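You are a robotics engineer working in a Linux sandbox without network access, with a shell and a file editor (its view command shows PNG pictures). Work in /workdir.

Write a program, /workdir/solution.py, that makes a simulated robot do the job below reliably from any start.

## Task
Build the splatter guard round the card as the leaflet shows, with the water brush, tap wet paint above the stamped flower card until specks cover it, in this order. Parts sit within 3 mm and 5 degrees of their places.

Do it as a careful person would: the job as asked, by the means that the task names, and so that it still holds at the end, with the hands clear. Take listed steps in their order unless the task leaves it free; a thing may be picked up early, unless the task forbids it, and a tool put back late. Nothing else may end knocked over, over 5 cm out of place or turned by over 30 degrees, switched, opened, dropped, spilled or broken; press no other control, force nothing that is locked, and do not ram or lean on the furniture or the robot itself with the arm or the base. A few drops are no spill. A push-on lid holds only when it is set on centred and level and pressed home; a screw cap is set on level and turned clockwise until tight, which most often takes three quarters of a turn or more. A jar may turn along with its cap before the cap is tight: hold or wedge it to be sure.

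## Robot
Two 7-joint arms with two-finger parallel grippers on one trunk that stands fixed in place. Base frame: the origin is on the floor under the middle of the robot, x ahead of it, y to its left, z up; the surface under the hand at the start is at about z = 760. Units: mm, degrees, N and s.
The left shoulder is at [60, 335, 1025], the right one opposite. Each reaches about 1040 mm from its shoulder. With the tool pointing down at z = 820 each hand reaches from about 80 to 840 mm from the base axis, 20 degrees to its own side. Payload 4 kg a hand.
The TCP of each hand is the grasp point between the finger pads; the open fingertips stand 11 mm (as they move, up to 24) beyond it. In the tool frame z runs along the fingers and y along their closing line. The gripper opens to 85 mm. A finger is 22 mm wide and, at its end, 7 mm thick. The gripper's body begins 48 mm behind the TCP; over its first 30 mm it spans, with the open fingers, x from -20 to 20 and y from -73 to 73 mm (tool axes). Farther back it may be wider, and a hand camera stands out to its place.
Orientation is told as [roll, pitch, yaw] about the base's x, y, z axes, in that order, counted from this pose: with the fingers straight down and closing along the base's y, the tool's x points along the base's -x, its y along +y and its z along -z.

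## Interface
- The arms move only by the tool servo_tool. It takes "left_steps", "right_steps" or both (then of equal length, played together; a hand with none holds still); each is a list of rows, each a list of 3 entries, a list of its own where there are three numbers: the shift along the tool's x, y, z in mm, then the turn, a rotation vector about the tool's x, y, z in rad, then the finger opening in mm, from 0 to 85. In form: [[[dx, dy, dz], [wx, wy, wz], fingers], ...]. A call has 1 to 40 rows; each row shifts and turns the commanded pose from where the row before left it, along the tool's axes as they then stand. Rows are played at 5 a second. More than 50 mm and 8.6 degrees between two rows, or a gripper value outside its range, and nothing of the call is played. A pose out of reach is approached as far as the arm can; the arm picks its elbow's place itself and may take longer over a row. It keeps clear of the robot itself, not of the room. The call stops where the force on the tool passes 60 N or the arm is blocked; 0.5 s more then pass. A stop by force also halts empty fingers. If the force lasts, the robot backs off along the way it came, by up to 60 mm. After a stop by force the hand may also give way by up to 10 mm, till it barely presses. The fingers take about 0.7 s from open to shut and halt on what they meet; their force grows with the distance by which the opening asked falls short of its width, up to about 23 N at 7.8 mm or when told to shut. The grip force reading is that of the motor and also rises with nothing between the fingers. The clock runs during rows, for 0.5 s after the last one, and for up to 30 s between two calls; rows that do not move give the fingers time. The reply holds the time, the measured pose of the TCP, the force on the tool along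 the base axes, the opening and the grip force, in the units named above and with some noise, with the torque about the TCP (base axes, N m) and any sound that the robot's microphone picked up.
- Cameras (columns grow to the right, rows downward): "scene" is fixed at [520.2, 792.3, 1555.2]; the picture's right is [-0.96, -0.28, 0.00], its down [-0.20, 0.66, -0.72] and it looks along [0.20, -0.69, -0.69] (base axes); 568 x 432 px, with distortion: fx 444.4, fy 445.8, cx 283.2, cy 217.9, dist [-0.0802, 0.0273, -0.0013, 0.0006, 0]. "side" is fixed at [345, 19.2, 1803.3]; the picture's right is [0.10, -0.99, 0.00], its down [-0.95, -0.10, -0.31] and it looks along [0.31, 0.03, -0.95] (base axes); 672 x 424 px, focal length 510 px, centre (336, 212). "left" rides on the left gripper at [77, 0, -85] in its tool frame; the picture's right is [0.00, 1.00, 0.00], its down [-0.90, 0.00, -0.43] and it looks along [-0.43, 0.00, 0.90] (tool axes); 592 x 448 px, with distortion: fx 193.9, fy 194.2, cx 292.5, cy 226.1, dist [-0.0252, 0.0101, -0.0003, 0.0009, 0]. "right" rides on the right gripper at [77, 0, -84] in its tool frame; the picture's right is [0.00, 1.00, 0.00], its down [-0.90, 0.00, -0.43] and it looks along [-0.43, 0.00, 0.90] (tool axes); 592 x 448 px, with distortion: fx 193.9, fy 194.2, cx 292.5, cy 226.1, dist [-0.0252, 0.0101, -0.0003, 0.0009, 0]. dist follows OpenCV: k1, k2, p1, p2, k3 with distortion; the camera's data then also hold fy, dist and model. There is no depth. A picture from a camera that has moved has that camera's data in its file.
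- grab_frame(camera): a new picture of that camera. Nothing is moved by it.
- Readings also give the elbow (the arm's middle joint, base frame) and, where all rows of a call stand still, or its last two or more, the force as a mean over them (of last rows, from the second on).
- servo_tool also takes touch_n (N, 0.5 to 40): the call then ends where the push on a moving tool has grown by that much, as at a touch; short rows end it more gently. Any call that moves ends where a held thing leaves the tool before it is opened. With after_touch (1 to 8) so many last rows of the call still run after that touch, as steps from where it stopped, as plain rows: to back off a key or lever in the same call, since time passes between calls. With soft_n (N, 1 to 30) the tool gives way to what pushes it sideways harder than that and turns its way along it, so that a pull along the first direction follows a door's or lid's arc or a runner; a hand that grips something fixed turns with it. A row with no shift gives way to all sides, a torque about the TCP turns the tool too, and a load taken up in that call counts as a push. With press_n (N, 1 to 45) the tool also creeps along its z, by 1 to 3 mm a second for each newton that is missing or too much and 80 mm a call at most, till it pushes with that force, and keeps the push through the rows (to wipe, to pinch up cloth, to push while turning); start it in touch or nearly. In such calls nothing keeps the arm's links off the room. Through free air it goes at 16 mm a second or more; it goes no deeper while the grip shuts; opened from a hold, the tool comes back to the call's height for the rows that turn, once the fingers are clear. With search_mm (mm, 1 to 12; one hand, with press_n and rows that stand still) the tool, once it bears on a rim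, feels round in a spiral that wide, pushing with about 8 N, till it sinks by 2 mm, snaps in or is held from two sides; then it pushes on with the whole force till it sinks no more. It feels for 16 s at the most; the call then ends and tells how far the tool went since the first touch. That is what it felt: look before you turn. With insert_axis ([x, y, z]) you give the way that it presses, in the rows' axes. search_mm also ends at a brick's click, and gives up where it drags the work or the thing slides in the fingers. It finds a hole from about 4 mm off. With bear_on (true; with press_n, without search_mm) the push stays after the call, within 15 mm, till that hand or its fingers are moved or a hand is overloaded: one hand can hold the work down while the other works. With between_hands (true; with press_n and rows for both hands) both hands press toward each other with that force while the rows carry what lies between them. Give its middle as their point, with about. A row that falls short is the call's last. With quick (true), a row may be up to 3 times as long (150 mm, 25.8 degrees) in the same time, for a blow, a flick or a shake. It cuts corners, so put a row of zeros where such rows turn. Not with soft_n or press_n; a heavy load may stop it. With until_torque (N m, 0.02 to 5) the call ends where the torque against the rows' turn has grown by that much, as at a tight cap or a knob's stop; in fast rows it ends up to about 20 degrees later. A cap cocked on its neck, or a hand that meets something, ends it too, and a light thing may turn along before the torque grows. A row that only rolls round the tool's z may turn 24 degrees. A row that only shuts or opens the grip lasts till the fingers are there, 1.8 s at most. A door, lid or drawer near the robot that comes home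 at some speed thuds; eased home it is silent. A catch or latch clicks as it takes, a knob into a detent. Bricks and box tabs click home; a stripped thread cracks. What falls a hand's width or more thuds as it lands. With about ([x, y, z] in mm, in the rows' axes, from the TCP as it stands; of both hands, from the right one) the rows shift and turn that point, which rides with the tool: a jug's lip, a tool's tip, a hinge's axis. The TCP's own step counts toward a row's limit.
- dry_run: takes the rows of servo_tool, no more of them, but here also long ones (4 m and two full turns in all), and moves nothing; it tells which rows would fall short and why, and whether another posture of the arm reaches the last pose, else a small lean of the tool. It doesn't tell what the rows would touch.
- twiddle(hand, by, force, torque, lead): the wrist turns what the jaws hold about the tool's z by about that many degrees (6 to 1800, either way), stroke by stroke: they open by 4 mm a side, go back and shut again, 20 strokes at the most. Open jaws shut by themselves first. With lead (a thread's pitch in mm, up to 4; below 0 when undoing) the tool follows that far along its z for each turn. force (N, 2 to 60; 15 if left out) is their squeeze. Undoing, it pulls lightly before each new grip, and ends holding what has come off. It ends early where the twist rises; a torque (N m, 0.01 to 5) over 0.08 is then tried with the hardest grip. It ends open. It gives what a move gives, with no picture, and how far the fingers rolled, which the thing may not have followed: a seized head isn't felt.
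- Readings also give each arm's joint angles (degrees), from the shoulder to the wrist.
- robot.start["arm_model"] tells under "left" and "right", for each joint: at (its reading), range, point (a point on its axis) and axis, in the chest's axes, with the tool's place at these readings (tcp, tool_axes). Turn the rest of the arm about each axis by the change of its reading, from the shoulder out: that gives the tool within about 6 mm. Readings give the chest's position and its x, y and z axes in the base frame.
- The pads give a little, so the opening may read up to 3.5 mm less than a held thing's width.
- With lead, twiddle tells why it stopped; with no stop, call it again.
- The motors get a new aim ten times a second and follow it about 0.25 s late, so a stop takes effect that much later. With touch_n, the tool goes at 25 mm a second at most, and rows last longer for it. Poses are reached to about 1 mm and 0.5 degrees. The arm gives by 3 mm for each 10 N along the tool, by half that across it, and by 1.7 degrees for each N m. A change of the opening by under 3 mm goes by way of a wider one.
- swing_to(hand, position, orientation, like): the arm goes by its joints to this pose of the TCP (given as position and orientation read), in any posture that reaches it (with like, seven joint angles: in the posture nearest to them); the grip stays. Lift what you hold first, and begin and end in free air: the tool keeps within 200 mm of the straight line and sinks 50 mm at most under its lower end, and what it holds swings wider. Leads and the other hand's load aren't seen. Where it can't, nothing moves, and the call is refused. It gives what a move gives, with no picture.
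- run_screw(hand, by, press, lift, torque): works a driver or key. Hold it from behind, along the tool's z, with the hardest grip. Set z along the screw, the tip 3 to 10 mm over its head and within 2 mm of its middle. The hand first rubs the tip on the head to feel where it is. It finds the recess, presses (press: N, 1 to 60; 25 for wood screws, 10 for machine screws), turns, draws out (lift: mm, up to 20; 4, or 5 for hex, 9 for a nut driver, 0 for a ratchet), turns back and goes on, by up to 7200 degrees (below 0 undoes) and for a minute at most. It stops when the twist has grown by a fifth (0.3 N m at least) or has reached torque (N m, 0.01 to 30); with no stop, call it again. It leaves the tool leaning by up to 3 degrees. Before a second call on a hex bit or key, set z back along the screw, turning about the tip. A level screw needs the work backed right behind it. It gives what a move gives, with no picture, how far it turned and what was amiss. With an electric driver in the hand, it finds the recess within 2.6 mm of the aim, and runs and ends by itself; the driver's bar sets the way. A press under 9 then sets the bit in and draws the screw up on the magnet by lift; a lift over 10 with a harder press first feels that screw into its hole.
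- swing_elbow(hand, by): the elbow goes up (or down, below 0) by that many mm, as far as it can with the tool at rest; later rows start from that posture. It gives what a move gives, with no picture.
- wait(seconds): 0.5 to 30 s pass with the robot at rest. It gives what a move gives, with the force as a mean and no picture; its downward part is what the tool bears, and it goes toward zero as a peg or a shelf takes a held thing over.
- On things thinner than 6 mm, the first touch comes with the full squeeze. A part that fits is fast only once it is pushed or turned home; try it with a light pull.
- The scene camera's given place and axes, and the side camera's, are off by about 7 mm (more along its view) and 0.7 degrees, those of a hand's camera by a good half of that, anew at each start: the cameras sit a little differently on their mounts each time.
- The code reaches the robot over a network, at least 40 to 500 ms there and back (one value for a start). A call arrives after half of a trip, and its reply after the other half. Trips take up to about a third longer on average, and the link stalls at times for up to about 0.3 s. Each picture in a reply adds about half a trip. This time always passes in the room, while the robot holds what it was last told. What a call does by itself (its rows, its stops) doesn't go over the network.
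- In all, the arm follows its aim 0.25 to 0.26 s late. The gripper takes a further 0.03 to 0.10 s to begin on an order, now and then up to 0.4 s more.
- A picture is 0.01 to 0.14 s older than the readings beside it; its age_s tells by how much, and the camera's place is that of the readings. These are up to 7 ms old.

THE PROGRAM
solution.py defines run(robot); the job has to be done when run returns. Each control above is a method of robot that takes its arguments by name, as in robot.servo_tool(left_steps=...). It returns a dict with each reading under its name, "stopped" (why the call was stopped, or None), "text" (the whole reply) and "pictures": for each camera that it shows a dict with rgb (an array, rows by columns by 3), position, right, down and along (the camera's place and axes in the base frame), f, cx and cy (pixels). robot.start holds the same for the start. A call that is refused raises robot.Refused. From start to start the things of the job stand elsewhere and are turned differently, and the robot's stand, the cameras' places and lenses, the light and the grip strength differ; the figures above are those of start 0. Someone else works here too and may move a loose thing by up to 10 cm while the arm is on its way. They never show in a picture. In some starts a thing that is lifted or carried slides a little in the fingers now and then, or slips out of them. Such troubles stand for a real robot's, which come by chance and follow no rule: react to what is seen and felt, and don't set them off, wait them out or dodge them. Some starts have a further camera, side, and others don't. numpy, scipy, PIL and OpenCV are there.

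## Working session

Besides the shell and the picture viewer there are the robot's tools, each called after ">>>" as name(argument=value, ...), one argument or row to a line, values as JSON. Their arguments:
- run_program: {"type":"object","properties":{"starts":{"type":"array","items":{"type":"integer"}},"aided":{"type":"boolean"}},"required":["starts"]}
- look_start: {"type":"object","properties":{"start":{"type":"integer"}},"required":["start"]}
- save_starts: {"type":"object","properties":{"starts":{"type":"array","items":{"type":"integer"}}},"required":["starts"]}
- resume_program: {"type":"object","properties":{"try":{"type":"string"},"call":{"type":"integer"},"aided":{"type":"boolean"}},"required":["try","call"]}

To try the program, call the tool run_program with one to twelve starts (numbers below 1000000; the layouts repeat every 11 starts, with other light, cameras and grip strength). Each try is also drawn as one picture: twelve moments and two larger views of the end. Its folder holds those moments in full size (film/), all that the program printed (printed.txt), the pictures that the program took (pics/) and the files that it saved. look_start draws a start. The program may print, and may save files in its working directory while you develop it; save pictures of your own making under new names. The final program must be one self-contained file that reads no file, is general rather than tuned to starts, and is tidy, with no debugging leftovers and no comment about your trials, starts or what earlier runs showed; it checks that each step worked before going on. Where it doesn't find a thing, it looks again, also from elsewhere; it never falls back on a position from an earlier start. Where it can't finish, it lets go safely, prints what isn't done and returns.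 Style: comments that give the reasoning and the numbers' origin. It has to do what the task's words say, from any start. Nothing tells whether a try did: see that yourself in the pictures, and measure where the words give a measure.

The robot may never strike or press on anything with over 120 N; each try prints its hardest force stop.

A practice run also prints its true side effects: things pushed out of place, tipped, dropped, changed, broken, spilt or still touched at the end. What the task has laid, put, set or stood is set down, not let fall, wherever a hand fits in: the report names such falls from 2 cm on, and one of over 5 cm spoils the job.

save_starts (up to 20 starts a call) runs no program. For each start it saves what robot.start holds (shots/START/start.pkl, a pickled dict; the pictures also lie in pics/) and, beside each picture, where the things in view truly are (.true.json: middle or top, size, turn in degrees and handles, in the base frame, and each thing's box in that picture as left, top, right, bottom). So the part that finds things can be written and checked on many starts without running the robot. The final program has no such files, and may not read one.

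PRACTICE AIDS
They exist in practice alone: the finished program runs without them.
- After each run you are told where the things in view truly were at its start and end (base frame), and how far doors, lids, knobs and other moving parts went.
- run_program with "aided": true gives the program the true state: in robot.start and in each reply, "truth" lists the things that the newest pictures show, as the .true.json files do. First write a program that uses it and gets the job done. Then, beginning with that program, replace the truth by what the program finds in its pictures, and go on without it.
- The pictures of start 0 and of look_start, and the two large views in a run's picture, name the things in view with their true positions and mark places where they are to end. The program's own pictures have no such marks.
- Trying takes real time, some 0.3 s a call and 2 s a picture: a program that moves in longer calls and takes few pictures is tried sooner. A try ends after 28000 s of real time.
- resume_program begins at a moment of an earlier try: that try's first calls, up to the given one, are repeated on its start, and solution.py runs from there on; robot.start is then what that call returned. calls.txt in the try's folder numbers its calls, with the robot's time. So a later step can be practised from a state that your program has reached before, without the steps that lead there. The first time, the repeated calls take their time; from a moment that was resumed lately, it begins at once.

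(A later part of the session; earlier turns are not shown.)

```bash
cd /workdir && cat src/60_bench.py
```

```text
# ---------------------------------------------------------------- handling things

SLIDE = 22      # how far a thing may slide in the fingers and still be held: the width of a pad
# Ways to a goal: straight there, or that far over its higher end and drawn back that far toward the robot.
DETOURS = [(None, 0), (0, 0), (30, 0), (60, 0), (30, 80), (100, 0), (100, 80), (60, 160), (150, 0), (150, 160)]


class Thing:
    """A shape at pose T: in the base frame, or in the tool frame of the hand that holds it."""

    def __init__(self, shape, T):
        self.shape, self.T = shape, T
        self.hand = self.grasp = None
        self.lost = False       # then T is only where it was last
        self.failures = 0


@functools.lru_cache(maxsize=None)
def hand_skin(opening):
    return skin(hand_boxes(opening, 2), 11.0)


def cheapest(costs, n):
    return sorted((c for c in costs if c[0] < 50), key=first)[:n]


def meeting(spot, clearance, left, right):
    """Cost and pose of a thing at which the two hands can both have their grasp on it."""
    if any(gap(a.T @ shift(z=-back), hand_boxes(a.width + 16, 3), apply(b.T, hand_skin(b.width))) < clearance
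           for back in (0, 35) for a, b in ((left, right), (right, left))):
        return np.inf, None
    # The hands point at each other across the robot's middle, and both a little ahead or down.
    own = jaws((0, 0, 0), left.T[:3, 2] + right.T[:3, 2] + 0.01 * left.T[:3, 0], right.T[:3, 2] - left.T[:3, 2])
    best = np.inf, None
    for pitch, roll, ahead in itertools.product((0, 30, 60), (-25, 0, 25), (0, 70)):
        H = shift(*spot) @ shift(ahead) @ turn(X, roll) @ jaws((0, 0, 0), slant(pitch), Y) @ inv(own)
        cost = strain("left", H @ left.T) + strain("right", H @ right.T) + ahead / 700
        cost += sum(10 * max((H @ g.T)[2, 2] + 0.2, 0) for g in (left, right))     # no hand from below
        best = min(best, (cost, H), key=first)
    return best


class Bench(Arms):
    """The arms among the things on the table."""

    def __init__(self, robot):
        super().__init__(robot)
        self.things = []
        self.home = self.board = None       # home: the rail's pose at the start
        self.light = 11.4       # 1.6 short of the brush's width gives about 5 N

    def add(self, shape, T):
        self.things.append(Thing(shape, T))
        return self.things[-1]

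    def where(self, thing):
        return self.measured(thing.hand) @ thing.T if thing.hand else thing.T

    def load(self, hand):
        return next((thing for thing in self.things if thing.hand == hand), None)

    def floor(self, place):
        """The height of the board, the mat or the table there. The mat reaches 304 and 234 from the rail's middle."""
        if self.board and np.abs(apply(inv(self.board.T), place)[:2]).max() < 115:
            return BOARD_TOP
        x, y, _ = apply(inv(self.home), place)
        return MAT if x > -304 and y > -234 else TABLE

    def screens(self, *but):
        """What may hide a thing from a camera."""
        return [(self.where(t), t.shape.cores) for t in self.things
                if t not in but and not t.lost and t.shape not in (LEAFLET, CARD)]

    # ------------------------------------------------------------ keeping clear

    def obstacles(self, hand, *but, other_hand=True):
        """Points on all that this hand could run into."""
        holders = (None, OTHER[hand]) if other_hand else (None,)
        clouds = [apply(self.where(t), t.shape.skin) for t in self.things
                  if t not in but and not t.lost and t.shape is not CARD and t.hand in holders]
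        if other_hand:
            clouds.append(apply(self.aim[OTHER[hand]], hand_skin(round(self.opening(OTHER[hand])))))
        return np.vstack(clouds)

    def room(self, T, opening, points, load=None, slide=SLIDE):
        """The least distance of a hand at T, and of its load, from the points and the table."""
        bodies = [(T, hand_boxes(round(opening)))]
        if load:        # as it hangs, and as it would after a slide down the pads
            bodies += [(T @ shift(-k * T[2, 0], 0, -k * T[2, 2]) @ load.T, load.shape.boxes) for k in (0, slide)]
        return min(min(gap(U, boxes, points), lowest(U, boxes) - self.floor(U[:3, 3])) for U, boxes in bodies)

    def route(self, hand, goal):
        """The lowest way to the goal that stays 15 clear of everything, or as clear as its ends are."""
        start, points, load = self.aim[hand], self.obstacles(hand), self.load(hand)
        opening = self.opening(hand) if load else self.order[hand]
        ends = [(T[:3, 3], self.room(T, opening, points, load)) for T in (start, goal)]
        best = -np.inf, None
        for up, back in DETOURS:
            way = [goal]
            if up is not None:
                top, near = max(start[2, 3], goal[2, 3]) + up, max(start[0, 3], goal[0, 3]) - back
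                way = [shift(min(near - T[0, 3], 0), 0, top - T[2, 3]) @ T for T in (start, goal)] + way
            spare = np.inf
            for T, _, _ in self.path(hand, way, 25, 8)[1:]:
                need = min([15] + [room - 1 + 0.1 * np.linalg.norm(T[:3, 3] - at) for at, room in ends])
                spare = min(spare, self.room(T, opening, points, load) - need, 3 - min(strain(hand, T), 10))
                if spare <= best[0]:
                    break
            best = max(best, (spare, way), key=first)
            if spare >= 0:
                break
        log("  tight route", hand, best[0]) if best[0] < 0 else None
        if best[0] < -12:
            raise Trouble(f"the {hand} hand has no clear way")
        return best[1]

    def move(self, hand, *way, **options):
        """A move that nothing should stop."""
        stopped = self.go(hand, *way, **options)
        self.check_holds()
        if stopped:
            raise Trouble(f"the {hand} hand was stopped: {stopped}")

    def check_holds(self):
        for hand in OTHER:
            thing = self.load(hand)
            if thing and (self.opening(hand) < 1 or self.last[hand + "_finger_force"] < 1.2):
                # The call ends a few rows after the loss, so the thing fell farther back on the way.
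                back = (self.came_from[hand] - self.measured(hand))[:2, 3]
                back = unit(back) * min(np.linalg.norm(back) / 2, 160)
                thing.T, thing.hand, thing.lost = shift(*back) @ self.where(thing), None, True
                self.go(hand, self.order[hand] + 6)
                raise Trouble(f"the {thing.shape.name} left the {hand} hand")

    def travel(self, hand, goal, opening=None):
        """The arm picks its own elbow, which can wander down to the table or run a joint to its end."""
        for remedy in (None, self.raise_elbow, self.park):
            if remedy:
                remedy(hand)
            try:
                way = self.route(hand, goal)
            except Trouble:     # the other hand may be what blocks it
                self.park(OTHER[hand])
                way = self.route(hand, goal)
            self.move(hand, *way, *([] if opening is None else [opening]), *REST)
            if max(apart(goal, self.measured(hand))) < 6:
                if self.last[hand + "_elbow"][2] < TABLE + 280:
                    self.raise_elbow(hand)
                return
        raise Trouble(f"the {hand} arm does not reach")

    def standpoint(self, hand, poses, opening, clearance):
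        """The first of the poses that is clear and easy for the arm, else the easiest clear one, else None."""
        points, load = self.obstacles(hand), self.load(hand)
        for T in sorted(poses, key=lambda T: max(strain(hand, T), 0.6)):
            if strain(hand, T) < 1.3 and self.room(T, opening, points, load) > clearance:
                return T
        return None

    def park(self, hand):
        """To free air on the hand's own side, where the arm can swing back to its usual posture."""
        side, twist = np.sign(SHOULDER[hand][1]), np.clip(self.twist[hand], -60, 60)
        spot = tool((450, 480 * side, 1000), 10, 0, twist)
        self.move(hand, *self.route(hand, spot), HOLD)
        if not self.untangle(hand):
            # A wrist that is the wrong way round rights itself if it is straightened and the elbow raised.
            self.move(hand, *self.route(hand, tool((550, 480 * side, 1000), 45, 15 * side, twist)), HOLD)
            self.raise_elbow(hand, 400)
            self.move(hand, *self.route(hand, spot), HOLD)

    def make_way(self, hand):
        if self.aim[hand][1, 3] * np.sign(SHOULDER[hand][1]) < 400:
            self.park(hand)

    def settle(self, hand, goal, tolerance=0.7):
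        """Each move ends a little off, so repeat it until the fingers stand evenly round the goal."""
        for _ in range(4):
            off = np.abs(apply(inv(goal), self.measured(hand)[:3, 3]))
            if off[1] < tolerance and off.max() < 2 * tolerance:
                break
            self.move(hand, goal, *REST)

    # ------------------------------------------------------------ choosing grasps

    def fitness(self, hand, T, grasp, points, lift):
        """The cost of standing at T with this grasp, coming in along the fingers and going up; inf if it can't."""
        if T[2, 2] > 0.05:
            return np.inf
        height = min(lowest(T, hand_boxes(w)) for w in (grasp.width, grasp.opening)) - self.floor(apply(T, 15 * Z))
        cost = max(strain(hand, T), strain(hand, shift(z=lift) @ T)) if height > 0.5 else np.inf
        if cost > 1.3:
            return np.inf
        boxes = hand_boxes(grasp.opening, 3)
        room = min(gap(T @ shift(z=-back), boxes, points) for back in (0, 25, 55))
        return cost + max(8 - room, 0) / 5 + max(5 - height, 0) / 5 if room > 1 else np.inf

    def pick_cost(self, hand, thing, grasp, points):
        """Where other things stand close, the fingers go in less wide open."""
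        best = np.inf, grasp
        for play, extra in ((7, 0.8), (11, 0.3), (16, 0)):
            grasp = grasp._replace(opening=min(grasp.width + play, 85))
            cost = self.fitness(hand, thing.T @ grasp.T, grasp, points, 60) + grasp.cost + extra
            if cost >= best[0]:
                break
            best = cost, grasp
        return best

    def meeting(self, thing, taker, grasp, held, clearance=6, height=880):
        """Things change hands low and near where they were picked up, but never over the guard."""
        spot = 500, np.clip(self.where(thing)[1, 3] - 20, -150, self.home[1, 3] - 170), height
        return meeting(spot, clearance, **{taker: grasp, OTHER[taker]: held})

    def offer(self, thing, taker, grasp):
        """Hold the thing out to the other hand."""
        held, points = thing.grasp._replace(T=inv(thing.T)), self.obstacles(taker, other_hand=False)
        for height in range(860, 1000, 20):
            H = self.meeting(thing, taker, grasp, held, 2, height)[1]
            if H is None:
                raise Trouble(f"the {thing.shape.name} sits badly in the hand")
            if all(self.room(H @ g.T, g.opening, points, load) > 20 for g, load in ((held, thing), (grasp, None))):
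                break
        self.make_way(taker)
        self.travel(thing.hand, H @ held.T)

    def plan(self, thing, ends, last):
        """The cheapest chain of (hand, grasp) that leaves the thing in the hand `last`.

        `ends` gives the cost of each grasp for what is to be done next. An arm near
        the end of a joint costs 1, a change of hands 1.5, and over 12 is not worth a try.
        """
        every, other = GRASPS[thing.shape], OTHER[last]
        starts = {hand: [] for hand in OTHER}
        if thing.hand:
            starts[thing.hand] = [(0.0, thing.grasp._replace(T=inv(thing.T), plain=inv(thing.T)))]
        else:
            points = self.obstacles(last, thing, other_hand=False)
            ground = min(self.floor(thing.T[:3, 3]), lowest(thing.T, thing.shape.boxes) + 1)
            points = points[points[:, 2] > ground + 0.5]
            starts = {hand: cheapest([self.pick_cost(hand, thing, g, points) for g in every], 150) for hand in OTHER}
        plains = {id(g.plain): g for g in every + [g for _, g in starts[last] if thing.hand]}
        final = {key: ends(g) for key, g in plains.items()}
        finals = cheapest([(final[id(g.plain)] + g.cost, g) for g in every if not g.feel], 48)
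        best = min([(cost + final[id(g.plain)], [g]) for cost, g in starts[last]] + [(12.0, [])], key=first)

        def hand_over(best, chains):
            longer = [(a + b + 1.5, [*chain, end]) for a, chain in chains for b, end in finals]
            for cost, chain in sorted(longer, key=first):
                if cost < best[0]:
                    best = min(best, (cost + self.meeting(thing, last, chain[-1], chain[-2])[0], chain), key=first)
            return best

        best = hand_over(best, [(cost, [g]) for cost, g in starts[other]])
        for cost, g in starts[last][:4] if best[0] > 6 else []:     # to the other hand and back
            chains = [(cost + 1.5 + m.cost + self.meeting(thing, other, m, g)[0], [g, m]) for m in every if not m.feel]
            best = hand_over(best, cheapest(chains, 8))
        if not best[1]:
            if not thing.hand:
                self.drag_clear(thing)
            raise Trouble(f"no hand can get at the {thing.shape.name}")
        log("plan", thing.shape.name, best[0], [(brief(g.T), g.opening) for g in best[1]])
        chain = [g._replace(plain=g.T) for g in best[1][:-1]] + best[1][-1:]      # only the last grasp renames
        return list(zip((last, other, last)[-len(chain):], chain))[bool(thing.hand):]

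    # ------------------------------------------------------------ measuring things again

    def confirm(self, thing, pictures):
        """Measure a thing that lies still, or learn that someone has moved it."""
        # Moved along its length, it would still fit by its long edges.
        length = thing.shape.boxes[:, 1, 0].max()
        moved = [thing.T @ shift(x) for x in 8 * np.arange(-length // 8, length // 8 + 1)]
        T, score = refit(thing.shape, thing.T, moved, pictures, (2, 2, 0.2, 0.1, 0.1, 2), self.screens(thing))
        if score < 0.73 * thing.shape.proof:
            thing.lost = True
            raise Trouble(f"the {thing.shape.name} is not where it was")
        thing.T = T

    def inspect(self, thing, pictures):
        """Measure a held thing: it can slide over the pads and pivot between them."""
        hand = self.measured(thing.hand)
        # Held by two edges, it can also rock; the pads' faces keep anything else square.
        rocks = thing.grasp.width > 50 or thing.grasp.width == 26
        freedom = (1, 0.1, 1, 1 if rocks else 0.1, 1, 0.1)
        # Rival poses, in steps of 7 mm and 7 degrees: first the likely ones, then all.
        likely = [(x, 0, z, 0, a, 0) for x, z, a in itertools.product((-1, 0, 1), repeat=3)]
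        likely += [(*(-k * unit(hand[2, :3] * (1, 0, 1))), 0, 0, 0) for k in (2, 3, 4)]
        likely += [(0, 0, 0, k, 0, 0) for k in (-3, -2, -1, 1, 2, 3) if rocks]
        for steps in (likely, itertools.product(range(-2, 3), [0], range(-2, 4), [0], range(-4, 5), [0])):
            slid = [hand @ shift(z=12) @ nudge(7 * np.array(step)) @ shift(z=-12) @ thing.T for step in steps]
            T, score = refit(thing.shape, self.where(thing), slid, pictures, freedom, self.screens(thing), hand[:3, :3])
            if score > (0.35 if thing.shape is BRUSH else 0.58):    # the brush's clear barrel shows few edges
                break
        if score < 0.3:
            raise Trouble(f"the {thing.shape.name} can't be made out in the {thing.hand} hand")
        # The fingers hide most of a post, so it is known better from where it stood.
        if thing.shape is not POST or max(apart(T, self.where(thing))) > 1.2:
            thing.T = inv(hand) @ T

    # ------------------------------------------------------------ taking hold and letting go

    def pinch(self, hand):
        """Hold the brush with about 5.5 N: much more pumps water from its barrel, less lets it creep out.

        The left hand sets this by feel. The right one holds the stiff head, which is 1 mm thinner.
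        """
        # The opening goes in steps of 0.3, each worth up to 4 N, so ever more is let pass on the light side.
        for slack in (1.2, 1.3, 1.6, 2, 3):
            order = self.light - (hand == "right")
            self.go(hand, order + 4.6, order, *REST)    # from 3 mm or less, the fingers would chatter at full force
            excess = self.last[hand + "_finger_force"] - 5.5
            log("  pinch", hand, self.light, excess + 5.5, self.opening(hand))
            if -slack < excess < 1 or excess < -4.3 or hand == "right":
                break
            self.light = float(np.clip(self.light + excess / 5, 10.3, 11.8))
        return excess > -4.3

    def grip(self, hand, thing, grasp):
        """Close the fingers, which stand round the thing, and open those of the hand that had it."""
        giver, T = thing.hand, self.where(thing) @ grasp.T
        self.settle(hand, T)
        if grasp.feel:      # nearly shut first, as the fingertips swing down while they close
            self.move(hand, grasp.width + 6)
            self.touch(hand, 9 * T[:3, 2], 2)
        stood = self.measured(hand)
        if thing.shape is BRUSH:
            self.move(hand, 20.5)     # by steps, as the pads' impact also pumps
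            held = self.pinch(hand)
        else:
            self.go(hand, 0, 0)
            held = max(grasp.width - 4.5, 1) < self.opening(hand) < grasp.width + (6 if giver else 3.5)
        if not held:
            thing.lost = giver is None
            raise Trouble(f"the fingers missed the {thing.shape.name}")
        # The pads centre and square the thing; along them it stays as it stood.
        thing.T = nudge(as_nudge(inv(stood) @ T) * [1, 0, 1, 0, 1, 0]) @ inv(grasp.plain)
        thing.hand, thing.grasp = hand, grasp
        if giver:
            self.go(giver, min(self.opening(giver) + 16, 85), HOLD)     # a thing that settles may be told as lost
            self.check_holds()

    def take(self, hand, thing, grasp):
        """Come in along the fingers and grip a thing that lies still or is held out by the other hand."""
        giver = thing.hand
        expected = self.where(thing)
        self.travel(hand, expected @ grasp.T @ shift(z=-55), grasp.opening)
        if not giver and self.wrist_bend(hand) < 0:     # it has come down the wrong way round
            self.park(hand)
            self.travel(hand, expected @ grasp.T @ shift(z=-55))
        if giver:
            self.inspect(thing, [self.look(hand), self.look(giver)])
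        else:
            self.confirm(thing, [self.look(hand)])
        if max(apart(expected, self.where(thing))) > 8:
            raise Trouble(f"the {thing.shape.name} has shifted, so the grasp is to be chosen anew")
        T = self.where(thing) @ grasp.T
        self.move(hand, T @ shift(z=-40), step=12)
        if self.go(hand, T, *REST, step=5, touch_n=8) and apart(T, self.measured(hand))[0] > 3:
            thing.lost = giver is None
            raise Trouble(f"the fingers met something on their way to the {thing.shape.name}")
        self.grip(hand, thing, grasp)
        if giver:
            self.move(giver, self.aim[giver] @ shift(z=-70), step=15)

    def lift(self, hand):
        """Straight up, until the load is out of any slot or groove even if it slides."""
        thing, points = self.load(hand), self.obstacles(hand, other_hand=False)
        free = (up for up in range(20, 80, 10) if gap(shift(z=up) @ self.where(thing), thing.shape.boxes, points) > 4)
        self.move(hand, shift(z=next(free, 80) + SLIDE) @ self.aim[hand], step=8)

    def fetch(self, thing, ends, last="left", lift=True):
        """Get the thing into the hand `last`, by way of the other one if need be."""
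        for hand in OTHER:
            if self.wrist_bend(hand) < -25:      # a wrist bent upward may come down the wrong way round
                self.park(hand)
        for hand, grasp in self.plan(thing, ends, last):
            if thing.hand:
                self.offer(thing, hand, grasp)
                self.take(hand, thing, grasp)
            else:
                self.make_way(OTHER[hand])
                self.take(hand, thing, grasp)
                if lift or hand != last:
                    self.lift(hand)

    def release(self, hand):
        thing = self.load(hand)
        thing.T, thing.hand = self.where(thing), None
        self.move(hand, min(thing.grasp.width + 16, 85), HOLD, self.aim[hand] @ shift(z=-50), *REST, step=12)

    def set_down(self, hand, T):
        """Lower the load from above the pose T until the table takes it, and let go."""
        thing = self.load(hand)
        self.travel(hand, shift(z=SLIDE + 15) @ T @ inv(thing.T))
        with contextlib.suppress(Trouble):
            self.inspect(thing, [self.look(hand)])
        self.move(hand, shift(z=10) @ T @ inv(thing.T), HOLD, step=8)
        self.touch(hand, (0, 0, -12), 2.5)
        self.check_holds()
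        self.release(hand)

    # ------------------------------------------------------------ after a mishap

    def back_off(self):
        """Get both hands into free air: an empty one back along its fingers, then a full one straight up."""
        for hand in sorted(OTHER, key=lambda hand: bool(self.load(hand))):
            self.resync(hand)
            with contextlib.suppress(Trouble):
                if self.room(self.aim[hand], self.opening(hand), self.obstacles(hand), self.load(hand)) > 25:
                    continue
                if self.load(hand):
                    self.lift(hand)
                else:
                    opening = min(max(self.order[hand], self.opening(hand) + 6), 85)
                    self.move(hand, opening, HOLD, self.aim[hand] @ shift(z=-55), step=12)

    def drag(self, thing, motions, opening=0):
        """Press the fingertips on a thing and draw it along, by the first of the motions that a hand has room for."""
        own, points = apply(thing.T, thing.shape.skin), self.obstacles("left", thing, other_hand=False)
        tops = [p for p in own[::5] if own[np.linalg.norm((own - p)[:, :2], axis=1) < 14, 2].max() < p[2] + 5]
        length = thing.shape.skin[:, 0].max()
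        spots = [min(tops, key=lambda p: np.linalg.norm(p - apply(thing.T, k * length * X) - 10 * Z))
                 for k in (0, -0.4, 0.4, -0.8, 0.8)]
        thing.lost = True
        for motion, spot, twist, hand in itertools.product(motions, spots, range(-90, 90, 15), OTHER):
            T = tool(spot + fingertip(opening) * Z, twist=wrap(heading(thing.T[:3, 0]) + twist, 180))
            way = [shift(z=50) @ T, T, shift(*(motion @ T - T)[:3, 3] / 2) @ T, motion @ T]
            if all(strain(hand, U) < 1.2 and gap(U, hand_boxes(opening, 3), points) > 3 for U in way):
                log("drag", thing.shape.name, hand, brief(T), brief(motion @ T))
                self.make_way(OTHER[hand])
                self.travel(hand, way[0], opening)
                self.move(hand, shift(z=12) @ T, HOLD, step=10)
                if self.touch(hand, (0, 0, -18), 2):
                    self.go(hand, motion @ self.aim[hand], step=5, swing=3, press_n=3)      # under what slides the mat
                    self.resync(hand)
                self.move(hand, shift(z=60) @ self.aim[hand], step=10)
                return

    def drag_clear(self, thing):
        """Draw a thing that is hemmed in 70 mm along, where it runs into least and ends up most in the open."""
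        points, boxes = self.obstacles("left", thing, other_hand=False), thing.shape.boxes
        points = points[(points[:, 2] > lowest(thing.T, boxes) + 2) & inside(thing.T, boxes, points, 110)]

        def cost(way):
            met = np.any([inside(shift(*(far * way)) @ thing.T, boxes, points) for far in np.arange(6, 70, 2.5)], 0)
            return 5 * met.sum() + inside(shift(*(70 * way)) @ thing.T, boxes, points, 35).sum()

        ways = sorted((bearing(heading(thing.T[:3, 0]) + a) for a in range(0, 360, 30)), key=cost)
        ways = [way for way in ways if thing.T[0, 3] + 70 * way[0] > 400]       # not toward the table's edge
        self.drag(thing, [shift(*(70 * way)) for way in ways[:5]])

    def put_aside(self, hand):
        """Set the load down as it hangs, on a free spot near the robot, to be found and taken anew."""
        thing, points = self.load(hand), self.obstacles(hand, other_hand=False)
        self.make_way(OTHER[hand])
        poses = []
        for x, y, tilt, twist in itertools.product((430, 380, 500), range(-300, 301, 100), (0, 30, 60), (0, 90, -90)):
            T = tool((x, y, 0), tilt, twist, twist)
            T[2, 3] = self.floor(T[:3, 3]) - min(lowest(T @ thing.T, thing.shape.boxes), lowest(T, hand_boxes(0)) - 4)
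            room = min(gap(T, hand_boxes(85), points), gap(T @ thing.T, thing.shape.boxes, points))
            poses.append((40 - room + 20 * strain(hand, T) + 0.5 * (T @ thing.T)[2, 3], T @ thing.T))
        self.set_down(hand, min(poses, key=first)[1])
        thing.lost = True

    def stand_clear(self):
        """End with both hands empty and away from the work."""
        if not self.things:     # they haven't come near the table yet
            return
        self.back_off()
        for hand in OTHER:
            with contextlib.suppress(Trouble, self.robot.Refused):
                if self.load(hand):
                    self.put_aside(hand)
                if self.room(self.aim[hand], self.opening(hand), self.obstacles(hand)) < 35:
                    self.park(hand)
```

```bash
cd /workdir && cat src/50_arms.py src/55_grasps.py src/90_run.py; cat dev/main_r.py dev/mk.sh dev/devkit.py dev/main_f.py
```

```text
# ---------------------------------------------------------------- moving the arms

HOLD = None                 # in a list of waypoints: a row that stands still
REST = [HOLD, HOLD]         # lets the arm come to rest, so that its reading fits the next picture
OTHER = {"left": "right", "right": "left"}
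UPPER_ARM, FOREARM = 421.0, 314.0       # from the arm model
USUAL_POSTURE = [-25, 11, 0, 103, 0, 56, 0]     # elbow up, wrist bent down, the rolling joints mid-range


def middle_twist(hand, T):
    """The twist that has the last joint mid-range: the forearm's heading, elbow a little outward."""
    return heading(T[:3, 3] - WRIST * T[:3, 2] - SHOULDER[hand]) + (-20 if hand == "left" else 20)


def unwound(hand, T, last_joint=0.0):
    """The pose's twist, give or take whole turns, that goes best with this angle of the last joint."""
    near = middle_twist(hand, T) + (-last_joint if hand == "left" else last_joint)
    return near + wrap(lean_and_twist(T)[1] - near)


def strain(hand, T):
    """How awkward a tool pose is for the arm: about 0 if easy, over 1 near a joint's end."""
    wrist = T[:3, 3] - WRIST * T[:3, 2] - SHOULDER[hand]
    d = np.linalg.norm(wrist)
    if not 270 < d < 728 or wrist[0] < 60:
        return 100.0
    along = (UPPER_ARM ** 2 - FOREARM ** 2 + d ** 2) / (2 * d)
    w = wrist / d
    up = unit(Z - w * w[2])
    swing = np.radians([-50, -25, 0, 25, 50])[:, None]
    elbow = along * w + np.sqrt(UPPER_ARM ** 2 - along ** 2) * (np.cos(swing) * up + np.sin(swing) * np.cross(w, up))
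    bend = np.degrees(np.arccos(np.clip(unit(wrist - elbow) @ T[:3, 2], -1, 1))).min()     # joint 6 ends at 117
    twist = abs(wrap(lean_and_twist(T)[1] - middle_twist(hand, T)))                           # joint 7 at 175
    ends = np.array([(d - 620) / 95, (400 - d) / 105, (bend - 70) / 40, (twist - 50) / 105])
    return float(np.maximum(ends, 0).max() ** 3)


class Arms:
    """Turns lists of waypoints into servo rows. A waypoint is a pose, a finger opening or HOLD."""

    def __init__(self, robot):
        self.robot, self.last = robot, robot.start
        self.eyes = {hand: Eye() for hand in OTHER}
        self.order = {hand: min(85.0, self.opening(hand)) for hand in OTHER}
        self.aim, self.twist = {}, {}
        self.came_from = {hand: self.measured(hand) for hand in OTHER}
        for hand in OTHER:
            self.resync(hand)

    def measured(self, hand):
        axes = Rotation.from_euler("xyz", self.last[hand + "_orientation"], degrees=True).as_matrix()
        return pose(self.last[hand + "_position"], axes @ np.diag([-1.0, 1.0, -1.0]))

    def opening(self, hand):
        return max(float(self.last[hand + "_gripper_width"]), 0.0)

    def force(self, hand):
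        return np.array(self.last[hand + "_force"], float)

    def wrist_bend(self, hand):
        return self.last[hand + "_joint angles"][5]

    def path(self, hand, way, step=45.0, swing=8.0):
        """Pose, twist and opening along the waypoints, at most `step` mm and `swing` degrees apart."""
        path = [(self.aim[hand], self.twist[hand], self.order[hand])]
        for goal in way:
            T, twist, opening = path[-1]
            if np.ndim(goal) == 0:
                path.append((T, twist, opening if goal is HOLD else float(goal)))
                continue
            (lean, now), (new_lean, new) = lean_and_twist(T), lean_and_twist(goal)
            now = twist + wrap(now - twist)
            by = wrap(new - now) if abs(wrap(new - now)) < 12 else unwound(hand, goal) - now
            n = int(np.ceil(max(apart(T, goal)[0] / step, np.hypot(np.linalg.norm(new_lean - lean), by) / swing, 1)))
            while True:
                shares = np.arange(1, n + 1) / n
                poses = [leaning(T[:3, 3] + f * (goal - T)[:3, 3], lean + f * (new_lean - lean), now + f * by)
                         for f in shares]
                if max(apart(a, b)[1] for a, b in zip([T] + poses, poses)) <= swing + 0.3:
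                    break
                n += 1
            path += [(U, now + f * by, opening) for U, f in zip(poses, shares)]
        return path

    @staticmethod
    def rows(path):
        steps = [as_nudge(inv(a[0]) @ b[0]) for a, b in zip(path, path[1:])]
        return [[s[:3].tolist(), np.radians(s[3:]).tolist(), end[2]] for s, end in zip(steps, path[1:])]

    def go_both(self, ways, step=45.0, swing=8.0, **options):
        """Play the hands' waypoints together; returns why they were stopped, or None."""
        plans, self.came_from = {}, {hand: self.measured(hand) for hand in OTHER}
        for hand, way in ways.items():
            path = self.path(hand, way, step, swing)
            plans[hand] = self.rows(path)
            self.aim[hand], self.twist[hand], self.order[hand] = path[-1]
        count = max(map(len, plans.values()))
        for hand, rows in plans.items():
            rows += [[[0, 0, 0], [0, 0, 0], self.order[hand]]] * (count - len(rows))
        for done in range(0, count, 40):        # a call takes 40 rows at most
            steps = {hand + "_steps": rows[done:done + 40] for hand, rows in plans.items()}
            self.last = self.robot.servo_tool(**steps, **options)
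            if self.last["stopped"]:
                break
        if self.last["stopped"] or "out of reach" in self.last["text"]:
            for hand in plans:
                self.resync(hand)
        elif not options:
            # Each move ends some 0.7 mm off at random, and the sum of the rows drifts: follow the mean.
            for hand in plans:
                if len(ways[hand]) > 1 and ways[hand][-1] is HOLD and np.linalg.norm(self.force(hand)) < 2.5:
                    self.aim[hand] = self.aim[hand] @ nudge(0.35 * as_nudge(inv(self.aim[hand]) @ self.measured(hand)))
        return self.last["stopped"]

    def go(self, hand, *way, **options):
        return self.go_both({hand: way}, **options)

    def resync(self, hand):
        """Count the next steps from where the tool is, not from where it was sent."""
        forearm, bend, roll = self.last[hand + "_joint angles"][4:]
        self.aim[hand] = self.measured(hand)
        # With the wrist bent the other way, the forearm's roll undoes part of the last joint's.
        self.twist[hand] = unwound(hand, self.aim[hand], roll + forearm * (bend < 0))

    def touch(self, hand, by, newtons, speed=6.0):
        """Move until something pushes back; a stop comes 0.25 s late, so the speed sets the overshoot."""
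        start = self.aim[hand]
        stopped = self.go(hand, shift(*by) @ start, step=speed / 5, touch_n=newtons)
        if stopped:     # the robot leaves its aim on the line, as far along as the tool got
            self.aim[hand] = shift(*(unit(by) * (unit(by) @ (self.measured(hand) - start)[:3, 3]))) @ start
        return stopped is not None

    def raise_elbow(self, hand, by=150):
        with contextlib.suppress(self.robot.Refused):
            self.last = self.robot.swing_elbow(hand=hand, by=by)
            self.resync(hand)

    def untangle(self, hand):
        """Swing an arm that is far from its usual posture back into it; returns whether it could."""
        if np.abs(np.subtract(self.last[hand + "_joint angles"], USUAL_POSTURE))[:6].max() > 45:
            try:
                self.last = self.robot.swing_to(hand=hand, position=list(self.last[hand + "_position"]),
                                                orientation=list(self.last[hand + "_orientation"]), like=USUAL_POSTURE)
            except self.robot.Refused:
                return False
            self.resync(hand)
        return True

    def look(self, hand):
        data = self.robot.grab_frame(camera=hand)["pictures"][hand]
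        hands = [(self.measured(hand), finger_boxes(self.opening(hand))),
                 (self.measured(OTHER[hand]), hand_boxes(self.opening(OTHER[hand]), 4))]
        return Picture(data, self.eyes[hand], self.opening(hand), hands, self.measured(hand) @ CAMERA)


def viewing(target, distance, tilt=0.0, toward=0.0, twist=0.0):
    """The tool pose with this lean and twist whose camera looks at the target from that far."""
    T = tool((0, 0, 0), tilt, toward, twist)
    return shift(*(target - apply(T @ CAMERA, [0, 0, distance]))) @ T


def gap(T, boxes, points):
    """The least distance from the points to boxes that stand at pose T; below 0 where one is inside."""
    local = apply(inv(T), points)
    local = local[((local > boxes[:, 0].min(0) - 40) & (local < boxes[:, 1].max(0) + 40)).all(1)].astype(np.float32)
    least = 40.0
    for low, high in boxes.astype(np.float32):
        out = np.maximum(low - local, local - high)
        out = out[(out[:, 0] < least) & (out[:, 1] < least) & (out[:, 2] < least)]
        if len(out):
            least = min(least, (np.linalg.norm(np.maximum(out, 0), axis=1) + np.minimum(out.max(1), 0)).min())
    return float(least)


def lowest(T, boxes):
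    return float((T[2, 3] + np.minimum(boxes[:, 0] * T[2, :3], boxes[:, 1] * T[2, :3]).sum(1)).min())


# ---------------------------------------------------------------- ways to hold each part

# T is the tool's pose in the thing's frame. It is `plain` turned by a twin: a
# turn that leaves the thing looking the same. `plain` is how the hand sits
# once the thing's frame has been renamed by that turn. With a `final` grasp
# the part can be set in. With `feel` the fingers go on until they meet the table.
Grasp = collections.namedtuple("Grasp", "T width opening cost plain final feel", defaults=[False])


def grasps(twins, holds, upset=0.0):
    """All variants of the holds (place, along, closing, width, cost, final, feel)."""
    plains = [(jaws(place, along, side * closing), *rest) for place, along, closing, *rest in holds for side in (1, -1)]
    return [Grasp(twin @ T, width, min(width + 16, 85), cost + upset * (twin[2, 2] < 0), T, *flags)
            for T, width, cost, *flags in plains for twin in twins]


def slant(degrees, toward=X):
    return np.sin(np.radians(degrees)) * toward - np.cos(np.radians(degrees)) * Z


def tips_at(place, along, width):
    return np.array(place, float) - fingertip(width) * along


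def post_holds():
    for tilt, height in itertools.product((0, 20, 32, 45, 60, 75, 90, 110, 135), (12, -3, -18)):
        along, cost = slant(tilt), abs(tilt - 32) / 90 + (12 - height) / 80
        if tilt <= 60:
            yield tips_at(height * Z + 19 * along, along, 28), along, Y, 28, cost, True
        if tilt >= 45:      # for a post that lies: the pads end 4 above the face that it lies on
            depth = (10 - 11 * abs(along[2])) / along[0]
            yield tips_at(height * Z + depth * along, along, 28), along, Y, 28, cost + 0.3, tilt <= 60
    for tilt in (0, 25, 45, 60):
        # By the pin, with a corner of the pads: that leaves the body free for the other hand.
        corner = np.array([-11 * np.cos(np.radians(2 * tilt)), 0, 32])
        yield tips_at(corner + 11 * slant(tilt + 90), slant(tilt), 8), slant(tilt), Y, 8, 0.8 + tilt / 200, False


def panel_holds(width, places, short):
    half = width / 2
    for x, tilt, depth in itertools.product(places, (-45, -30, -15, 0, 15, 25, 35, 45), (26, 18)):
        # By the faces, with the lowest corner of the pads that far under the top edge.
        tips = (x, 0, half - depth + 11 * abs(np.sin(np.radians(tilt))))
        cost = abs(tilt) / 150 + abs(x) / 300 + (26 - depth) / 30
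        yield tips_at(tips, slant(tilt), 3), slant(tilt), Y, 3, cost, not short
        if not short and depth == 26:       # a long panel that has fallen may be upside down
            yield tips_at(np.multiply(tips, (1, 1, -1)), slant(180 - tilt), 3), slant(180 - tilt), Y, 3, cost, False
    for x, face in itertools.product((-1.1 * width - 4, *places, 1.1 * width + 4), (Y, -Y)):
        # By the long edges: well within the pads, or from the table with the very tips. A panel that
        # lies on something is taken askew, so that the finger at its low edge stands flat on the table.
        yield tips_at(x * X + 12 * face, face, width), face, Z, width, abs(x) / 200, short and x == 0
        for askew, low in [(0, Z), *itertools.product((6, 12, 20, 28), (Z, -Z))]:
            c, s, _ = bearing(askew)
            along, closing, span = c * face + s * low, c * low - s * face, c * width + 3 * s
            tips = x * X + half * low - 1.5 * face - span / 2 * closing
            yield tips_at(tips, along, span), along, closing, round(span), 1 + abs(x) / 150, False, True


def brace_holds():
    for x, tilt in itertools.product((-70, -38, 0, 38, 70), (-45, -30, -15, 0, 15, 30, 45)):
        corner, cost = 11 * abs(np.sin(np.radians(tilt))), abs(tilt) / 60 + abs(x) / 200
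        yield tips_at((x, 0, corner - 3.5), slant(tilt), 24), slant(tilt), Y, 24, cost, False
        along = turn(X, -90)[:3, :3] @ slant(tilt)
        yield tips_at((x, corner - 10, 0), along, 10), along, Z, 10, cost, False
    # Only a slanted hand reaches the pins. It holds the brace level across two opposite edges.
    across = unit([0, -24, 10])
    for x, tilt in ((0, 0), (0, 30), (0, -30), (-25, 35), (25, -35)):
        along = turn(X, -22.6)[:3, :3] @ slant(tilt)
        yield tips_at(x * X + 15 * along, along, 26), along, across, 26, abs(tilt) / 150 + abs(x) / 100, True


def round_holds(places, width, depth, extra=0):
    """The fingertips reach that far past the axis; 5 is all that there is room for on the table."""
    for x, tilt in itertools.product(places, (-40, -20, 0, 20, 40)):
        tips = (x, 0, 11 * abs(np.sin(np.radians(tilt))) - depth)
        yield tips_at(tips, slant(tilt), width), slant(tilt), Y, width, abs(tilt) / 80 + abs(x) / 200 + extra, x == 0


FLIPS = [np.eye(4), turn(X, 180), turn(Y, 180), turn(Z, 180)]
ROLLS = [turn(X, a) for a in range(0, 360, 20)]
GRASPS = {
    POST: grasps([turn(Z, a) for a in range(0, 360, 90)], post_holds()),
    SHORT: grasps(FLIPS, panel_holds(59, (-50, 0, 50), True), upset=0.6),
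    LONG: grasps(FLIPS[:1], panel_holds(73, (-40, 10, 40, 70), False)),
    BRACE: grasps(FLIPS, brace_holds(), upset=2.5),
    ROD: grasps([roll @ flip for roll in ROLLS for flip in FLIPS[::3]],
                [*round_holds((0, 35, 70), 10, 10), *round_holds((0, 60), 10, 5, 1)]),
    # For tapping, the brush lies along the fingers like a pen.
    BRUSH: grasps(ROLLS, [*round_holds((-25, 52), 13, 4.5), (tips_at((0, 0, 0), X, 13), X, Y, 13, 0, True)]),
}


# ---------------------------------------------------------------- the job

def run(robot):
    job = Painter(robot)
    steps = [("finding the things", job.survey), ("building the guard", job.build),
             ("spattering the card", job.paint), ("the last check of the guard", job.build)]
    try:
        while steps:
            steps[0][1]()
            print(f"Done: {steps.pop(0)[0]}.")
    except (Trouble, robot.Refused) as trouble:
        log(traceback.format_exc())
        print(f"Giving up: {trouble}. Not done: {', '.join(name for name, _ in steps)}.")
    job.stand_clear()
import traceback
def run(robot):
    global BASE
    j=Painter(Spy(robot))
    try:
        import glob
        restore(j,glob.glob('/workdir/runs/087_start254/left_side_*.state')[0]); BASE=312
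        j.card.T=level(647,264.4,763.4,13.4)
        j.back_off(); j.park('left'); j.park('right')
        j.placed['bar']=j.spare('bar'); j.brush.T=shift(20)@j.brush.T
        real=j.clear_away
        def clear_away(t):
            j.brush.T=level(489,271,769.5,115); j.clear_away=real; del j.clear_away; real(t)
        j.clear_away=clear_away
        j.drag_clear(j.brush)
        j.mishaps+=1; j.loads=MOST_LOADS
        j.persist(j.spatter)
        log('=========== RESULT 1',[(n,true_error(j,n)[:3]) for n in STEPS])
    except Exception: log(traceback.format_exc())
#!/bin/sh
# mk.sh file... : dev build
cd /workdir; cat src/[1-9]*.py dev/devkit.py "$@" > solution.py; python3 -m py_compile solution.py

# ==== development only ====
import pickle, time, os
np.set_printoptions(precision=2, suppress=True, linewidth=200)
_LOG = open('log.txt', 'w', buffering=1)
def log(*a):
    print(*[np.round(x, 2) if isinstance(x, float) else x for x in a], file=_LOG)
def brief(T):
    return f"{np.round(T[:3,3],1)} rpy{np.round(Rotation.from_matrix(T[:3,:3]).as_euler('xyz',degrees=True),1)}"
class Spy:
    """logs calls, keeps pictures and the newest truth"""
    def __init__(s, robot):
        s.r, s.start, s.Refused, s.n, s.truth = robot, robot.start, robot.Refused, 0, robot.start.get('truth')
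        s.seen = {}; s.read = robot.start; s.c0 = time.process_time()
    def __getattr__(s, name):
        def call(**kw):
            cpu = time.process_time() - s.c0
            try: r = getattr(s.r, name)(**kw)
            except s.Refused as e: log('REFUSED',name,e); raise
            s.n += 1
            s.truth = r.get('truth', s.truth)
            for nm in {t['name'] for t in s.truth or []}: s.seen[nm]=[t for t in s.truth if t['name']==nm]
            if 't' in r:
                s.read = r
                hs = [h for h in OTHER if h + '_steps' in kw or kw.get('hand') == h] or ['left']
                extra = {k: str(v)[:75 if k=='stopped' else 200] for k, v in r.items() if not k.startswith(('stopped in', 'left_', 'right_', 'chest', 'left joints', 'right joints')) and k not in ('text', 't', 'truth', 'pictures') and v}
                log(f"#{s.n+BASE} t{r['t']}", name if name != 'servo_tool' else '', *[f"{h[0].upper()}{len(kw.get(h+'_steps',[]))} {r[h+'_position']} F{r[h+'_force']} w{r[h+'_gripper_width']}" + (f" q{np.round(r[h+'_joint angles']).astype(int).tolist()} e{r[h+'_elbow'][2]:.0f}" if len(kw.get(h+'_steps',[]))>7 and 'touch_n' not in kw else '') for h in hs], {k: (np.round(np.array(v,float),2).tolist()) for k, v in kw.items() if 'steps' not in k and k!='hand'} or '', extra or '', f'cpu{cpu:.1f}' if cpu > 1 else '')
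            elif name == 'grab_frame':
                pickle.dump(dict(r, read={k: v for k, v in s.read.items() if k not in ('pictures', 'truth')}), open(f'p{s.n+BASE:03d}.pkl', 'wb'))
                log(f"#{s.n+BASE} pic {kw['camera']}", f'cpu{cpu:.1f}' if cpu > 1 else '')
            elif 'fall short' in r['text']: log(f'#{s.n}', r['text'])
            s.c0 = time.process_time()
            return r
        return call
    def true(s, word):
        return [(t['centre'], t.get('yaw'), t.get('tilt'), t.get('foot_top_z'), t.get('now')) for t in s.truth or [] if word in t['name']]
def save(s,name):
    ix=lambda t: None if t is None else s.things.index(t)
    pickle.dump(dict(eyes={h:(e.mount,e.gain) for h,e in s.eyes.items()},things=[dict(vars(t),shape=t.shape.name,grasp=t.grasp and tuple(t.grasp)) for t in s.things],
        refs={k:ix(v) for k,v in vars(s).items() if isinstance(v,Thing)},placed={k:ix(t) for k,t in s.placed.items()},
        rest={k:v for k,v in vars(s).items() if k not in ('robot','last','eyes','things','placed') and not isinstance(v,Thing)},read={k:v for k,v in s.last.items() if k not in('pictures','truth')}),open(f'{name}_{s.robot.n+BASE}.state','wb')); log('SAVED',name,'call',s.robot.n+BASE)
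def restore(s,f):
    global BASE
    BASE=int(f.split('_')[-1][:-6])
    d=pickle.load(open(f,'rb')); sh={x.name:x for x in globals().values() if isinstance(x,Shape)}
    for h,e in s.eyes.items(): e.mount,e.gain=d['eyes'][h]
    for v in d['things']:
        t=s.add(None,None); vars(t).update(v,shape=sh[v['shape']],grasp=v['grasp'] and Grasp(*v['grasp']))
    vars(s).update(d['rest']); vars(s).update({k:s.things[i] for k,i in d['refs'].items()}); s.placed={k:s.things[i] for k,i in d['placed'].items()}
BASE=0
def true_error(s,name):
    tr=getattr(s.robot,'seen',{}); w={POST:'post',SHORT:'short',LONG:'long',BRACE:'brace',ROD:'rod'}[STEPS[name][0]]
    r=tr.get('green guard rail'); c=[t for k,v in tr.items() if w in k for t in v]
    if not(r and c): return ''
    R=level(*r[0]['centre'][:2],777,r[0]['yaw']+90); e=[(apply(inv(R),t['centre'])-PLACES[name][:3,3]-[0,0,1.5*(w=='post')],t['yaw'],t.get('tilt')) for t in c]
    return *min(e,key=lambda x:np.linalg.norm(x[0])),r[0]['centre']
def true_brush(s):
    g=lambda n:[np.array(x['centre']) for x in s.robot.truth or [] if x['name']==n]
    b,f=g('water brush'),g('water brush tuft') or g('water brush head')
    if not(b and f): return ''
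    L=inv(s.where(s.brush)); return apply(L,b[0]),apply(L,f[0])
_OLD=np.zeros((0,3))
def log_specks(s,p,frame,pts,counts,shares):
    global _OLD
    now=apply(inv(frame),pts); new=[q for q in now if not len(_OLD) or np.linalg.norm(_OLD-q,axis=1).min()>1.5]; _OLD=np.vstack([_OLD,*new])
    np.save(f'new{s.robot.n+BASE:03d}.npy',np.reshape(new,(-1,3)))
    G=apply(frame,plane_grid(np.arange(125,-125,-.4),np.arange(85,-85,-.4),0))
    cv2.imwrite(f'card{s.robot.n+BASE:03d}.png',np.clip(sample(p.balanced(),p.project(G),cv2.INTER_CUBIC),0,255).astype(np.uint8)[...,::-1])
    log('  specks',len(now),'new',len(new),'mid',np.median(np.reshape(new or [[0,0,0]],(-1,3)),0)[:2].round(),'sd',np.std(np.reshape(new or [[0,0,0]],(-1,3)),0)[:2].round(),'cells',counts.T.tolist(),'shares',(shares.T*9.9).astype(int).tolist())
def true_thing(s,shape):
    w=shape.name.split()[0]
    return 'TRUE',[(t['centre'],t.get('yaw'),t.get('tilt')) for k,v in getattr(s.robot,'seen',{}).items() if w in k and 'cover' not in k for t in v]
import traceback
_run=run
def run(robot):
    try: _run(Spy(robot))
    except Exception: log(traceback.format_exc()); raise
```

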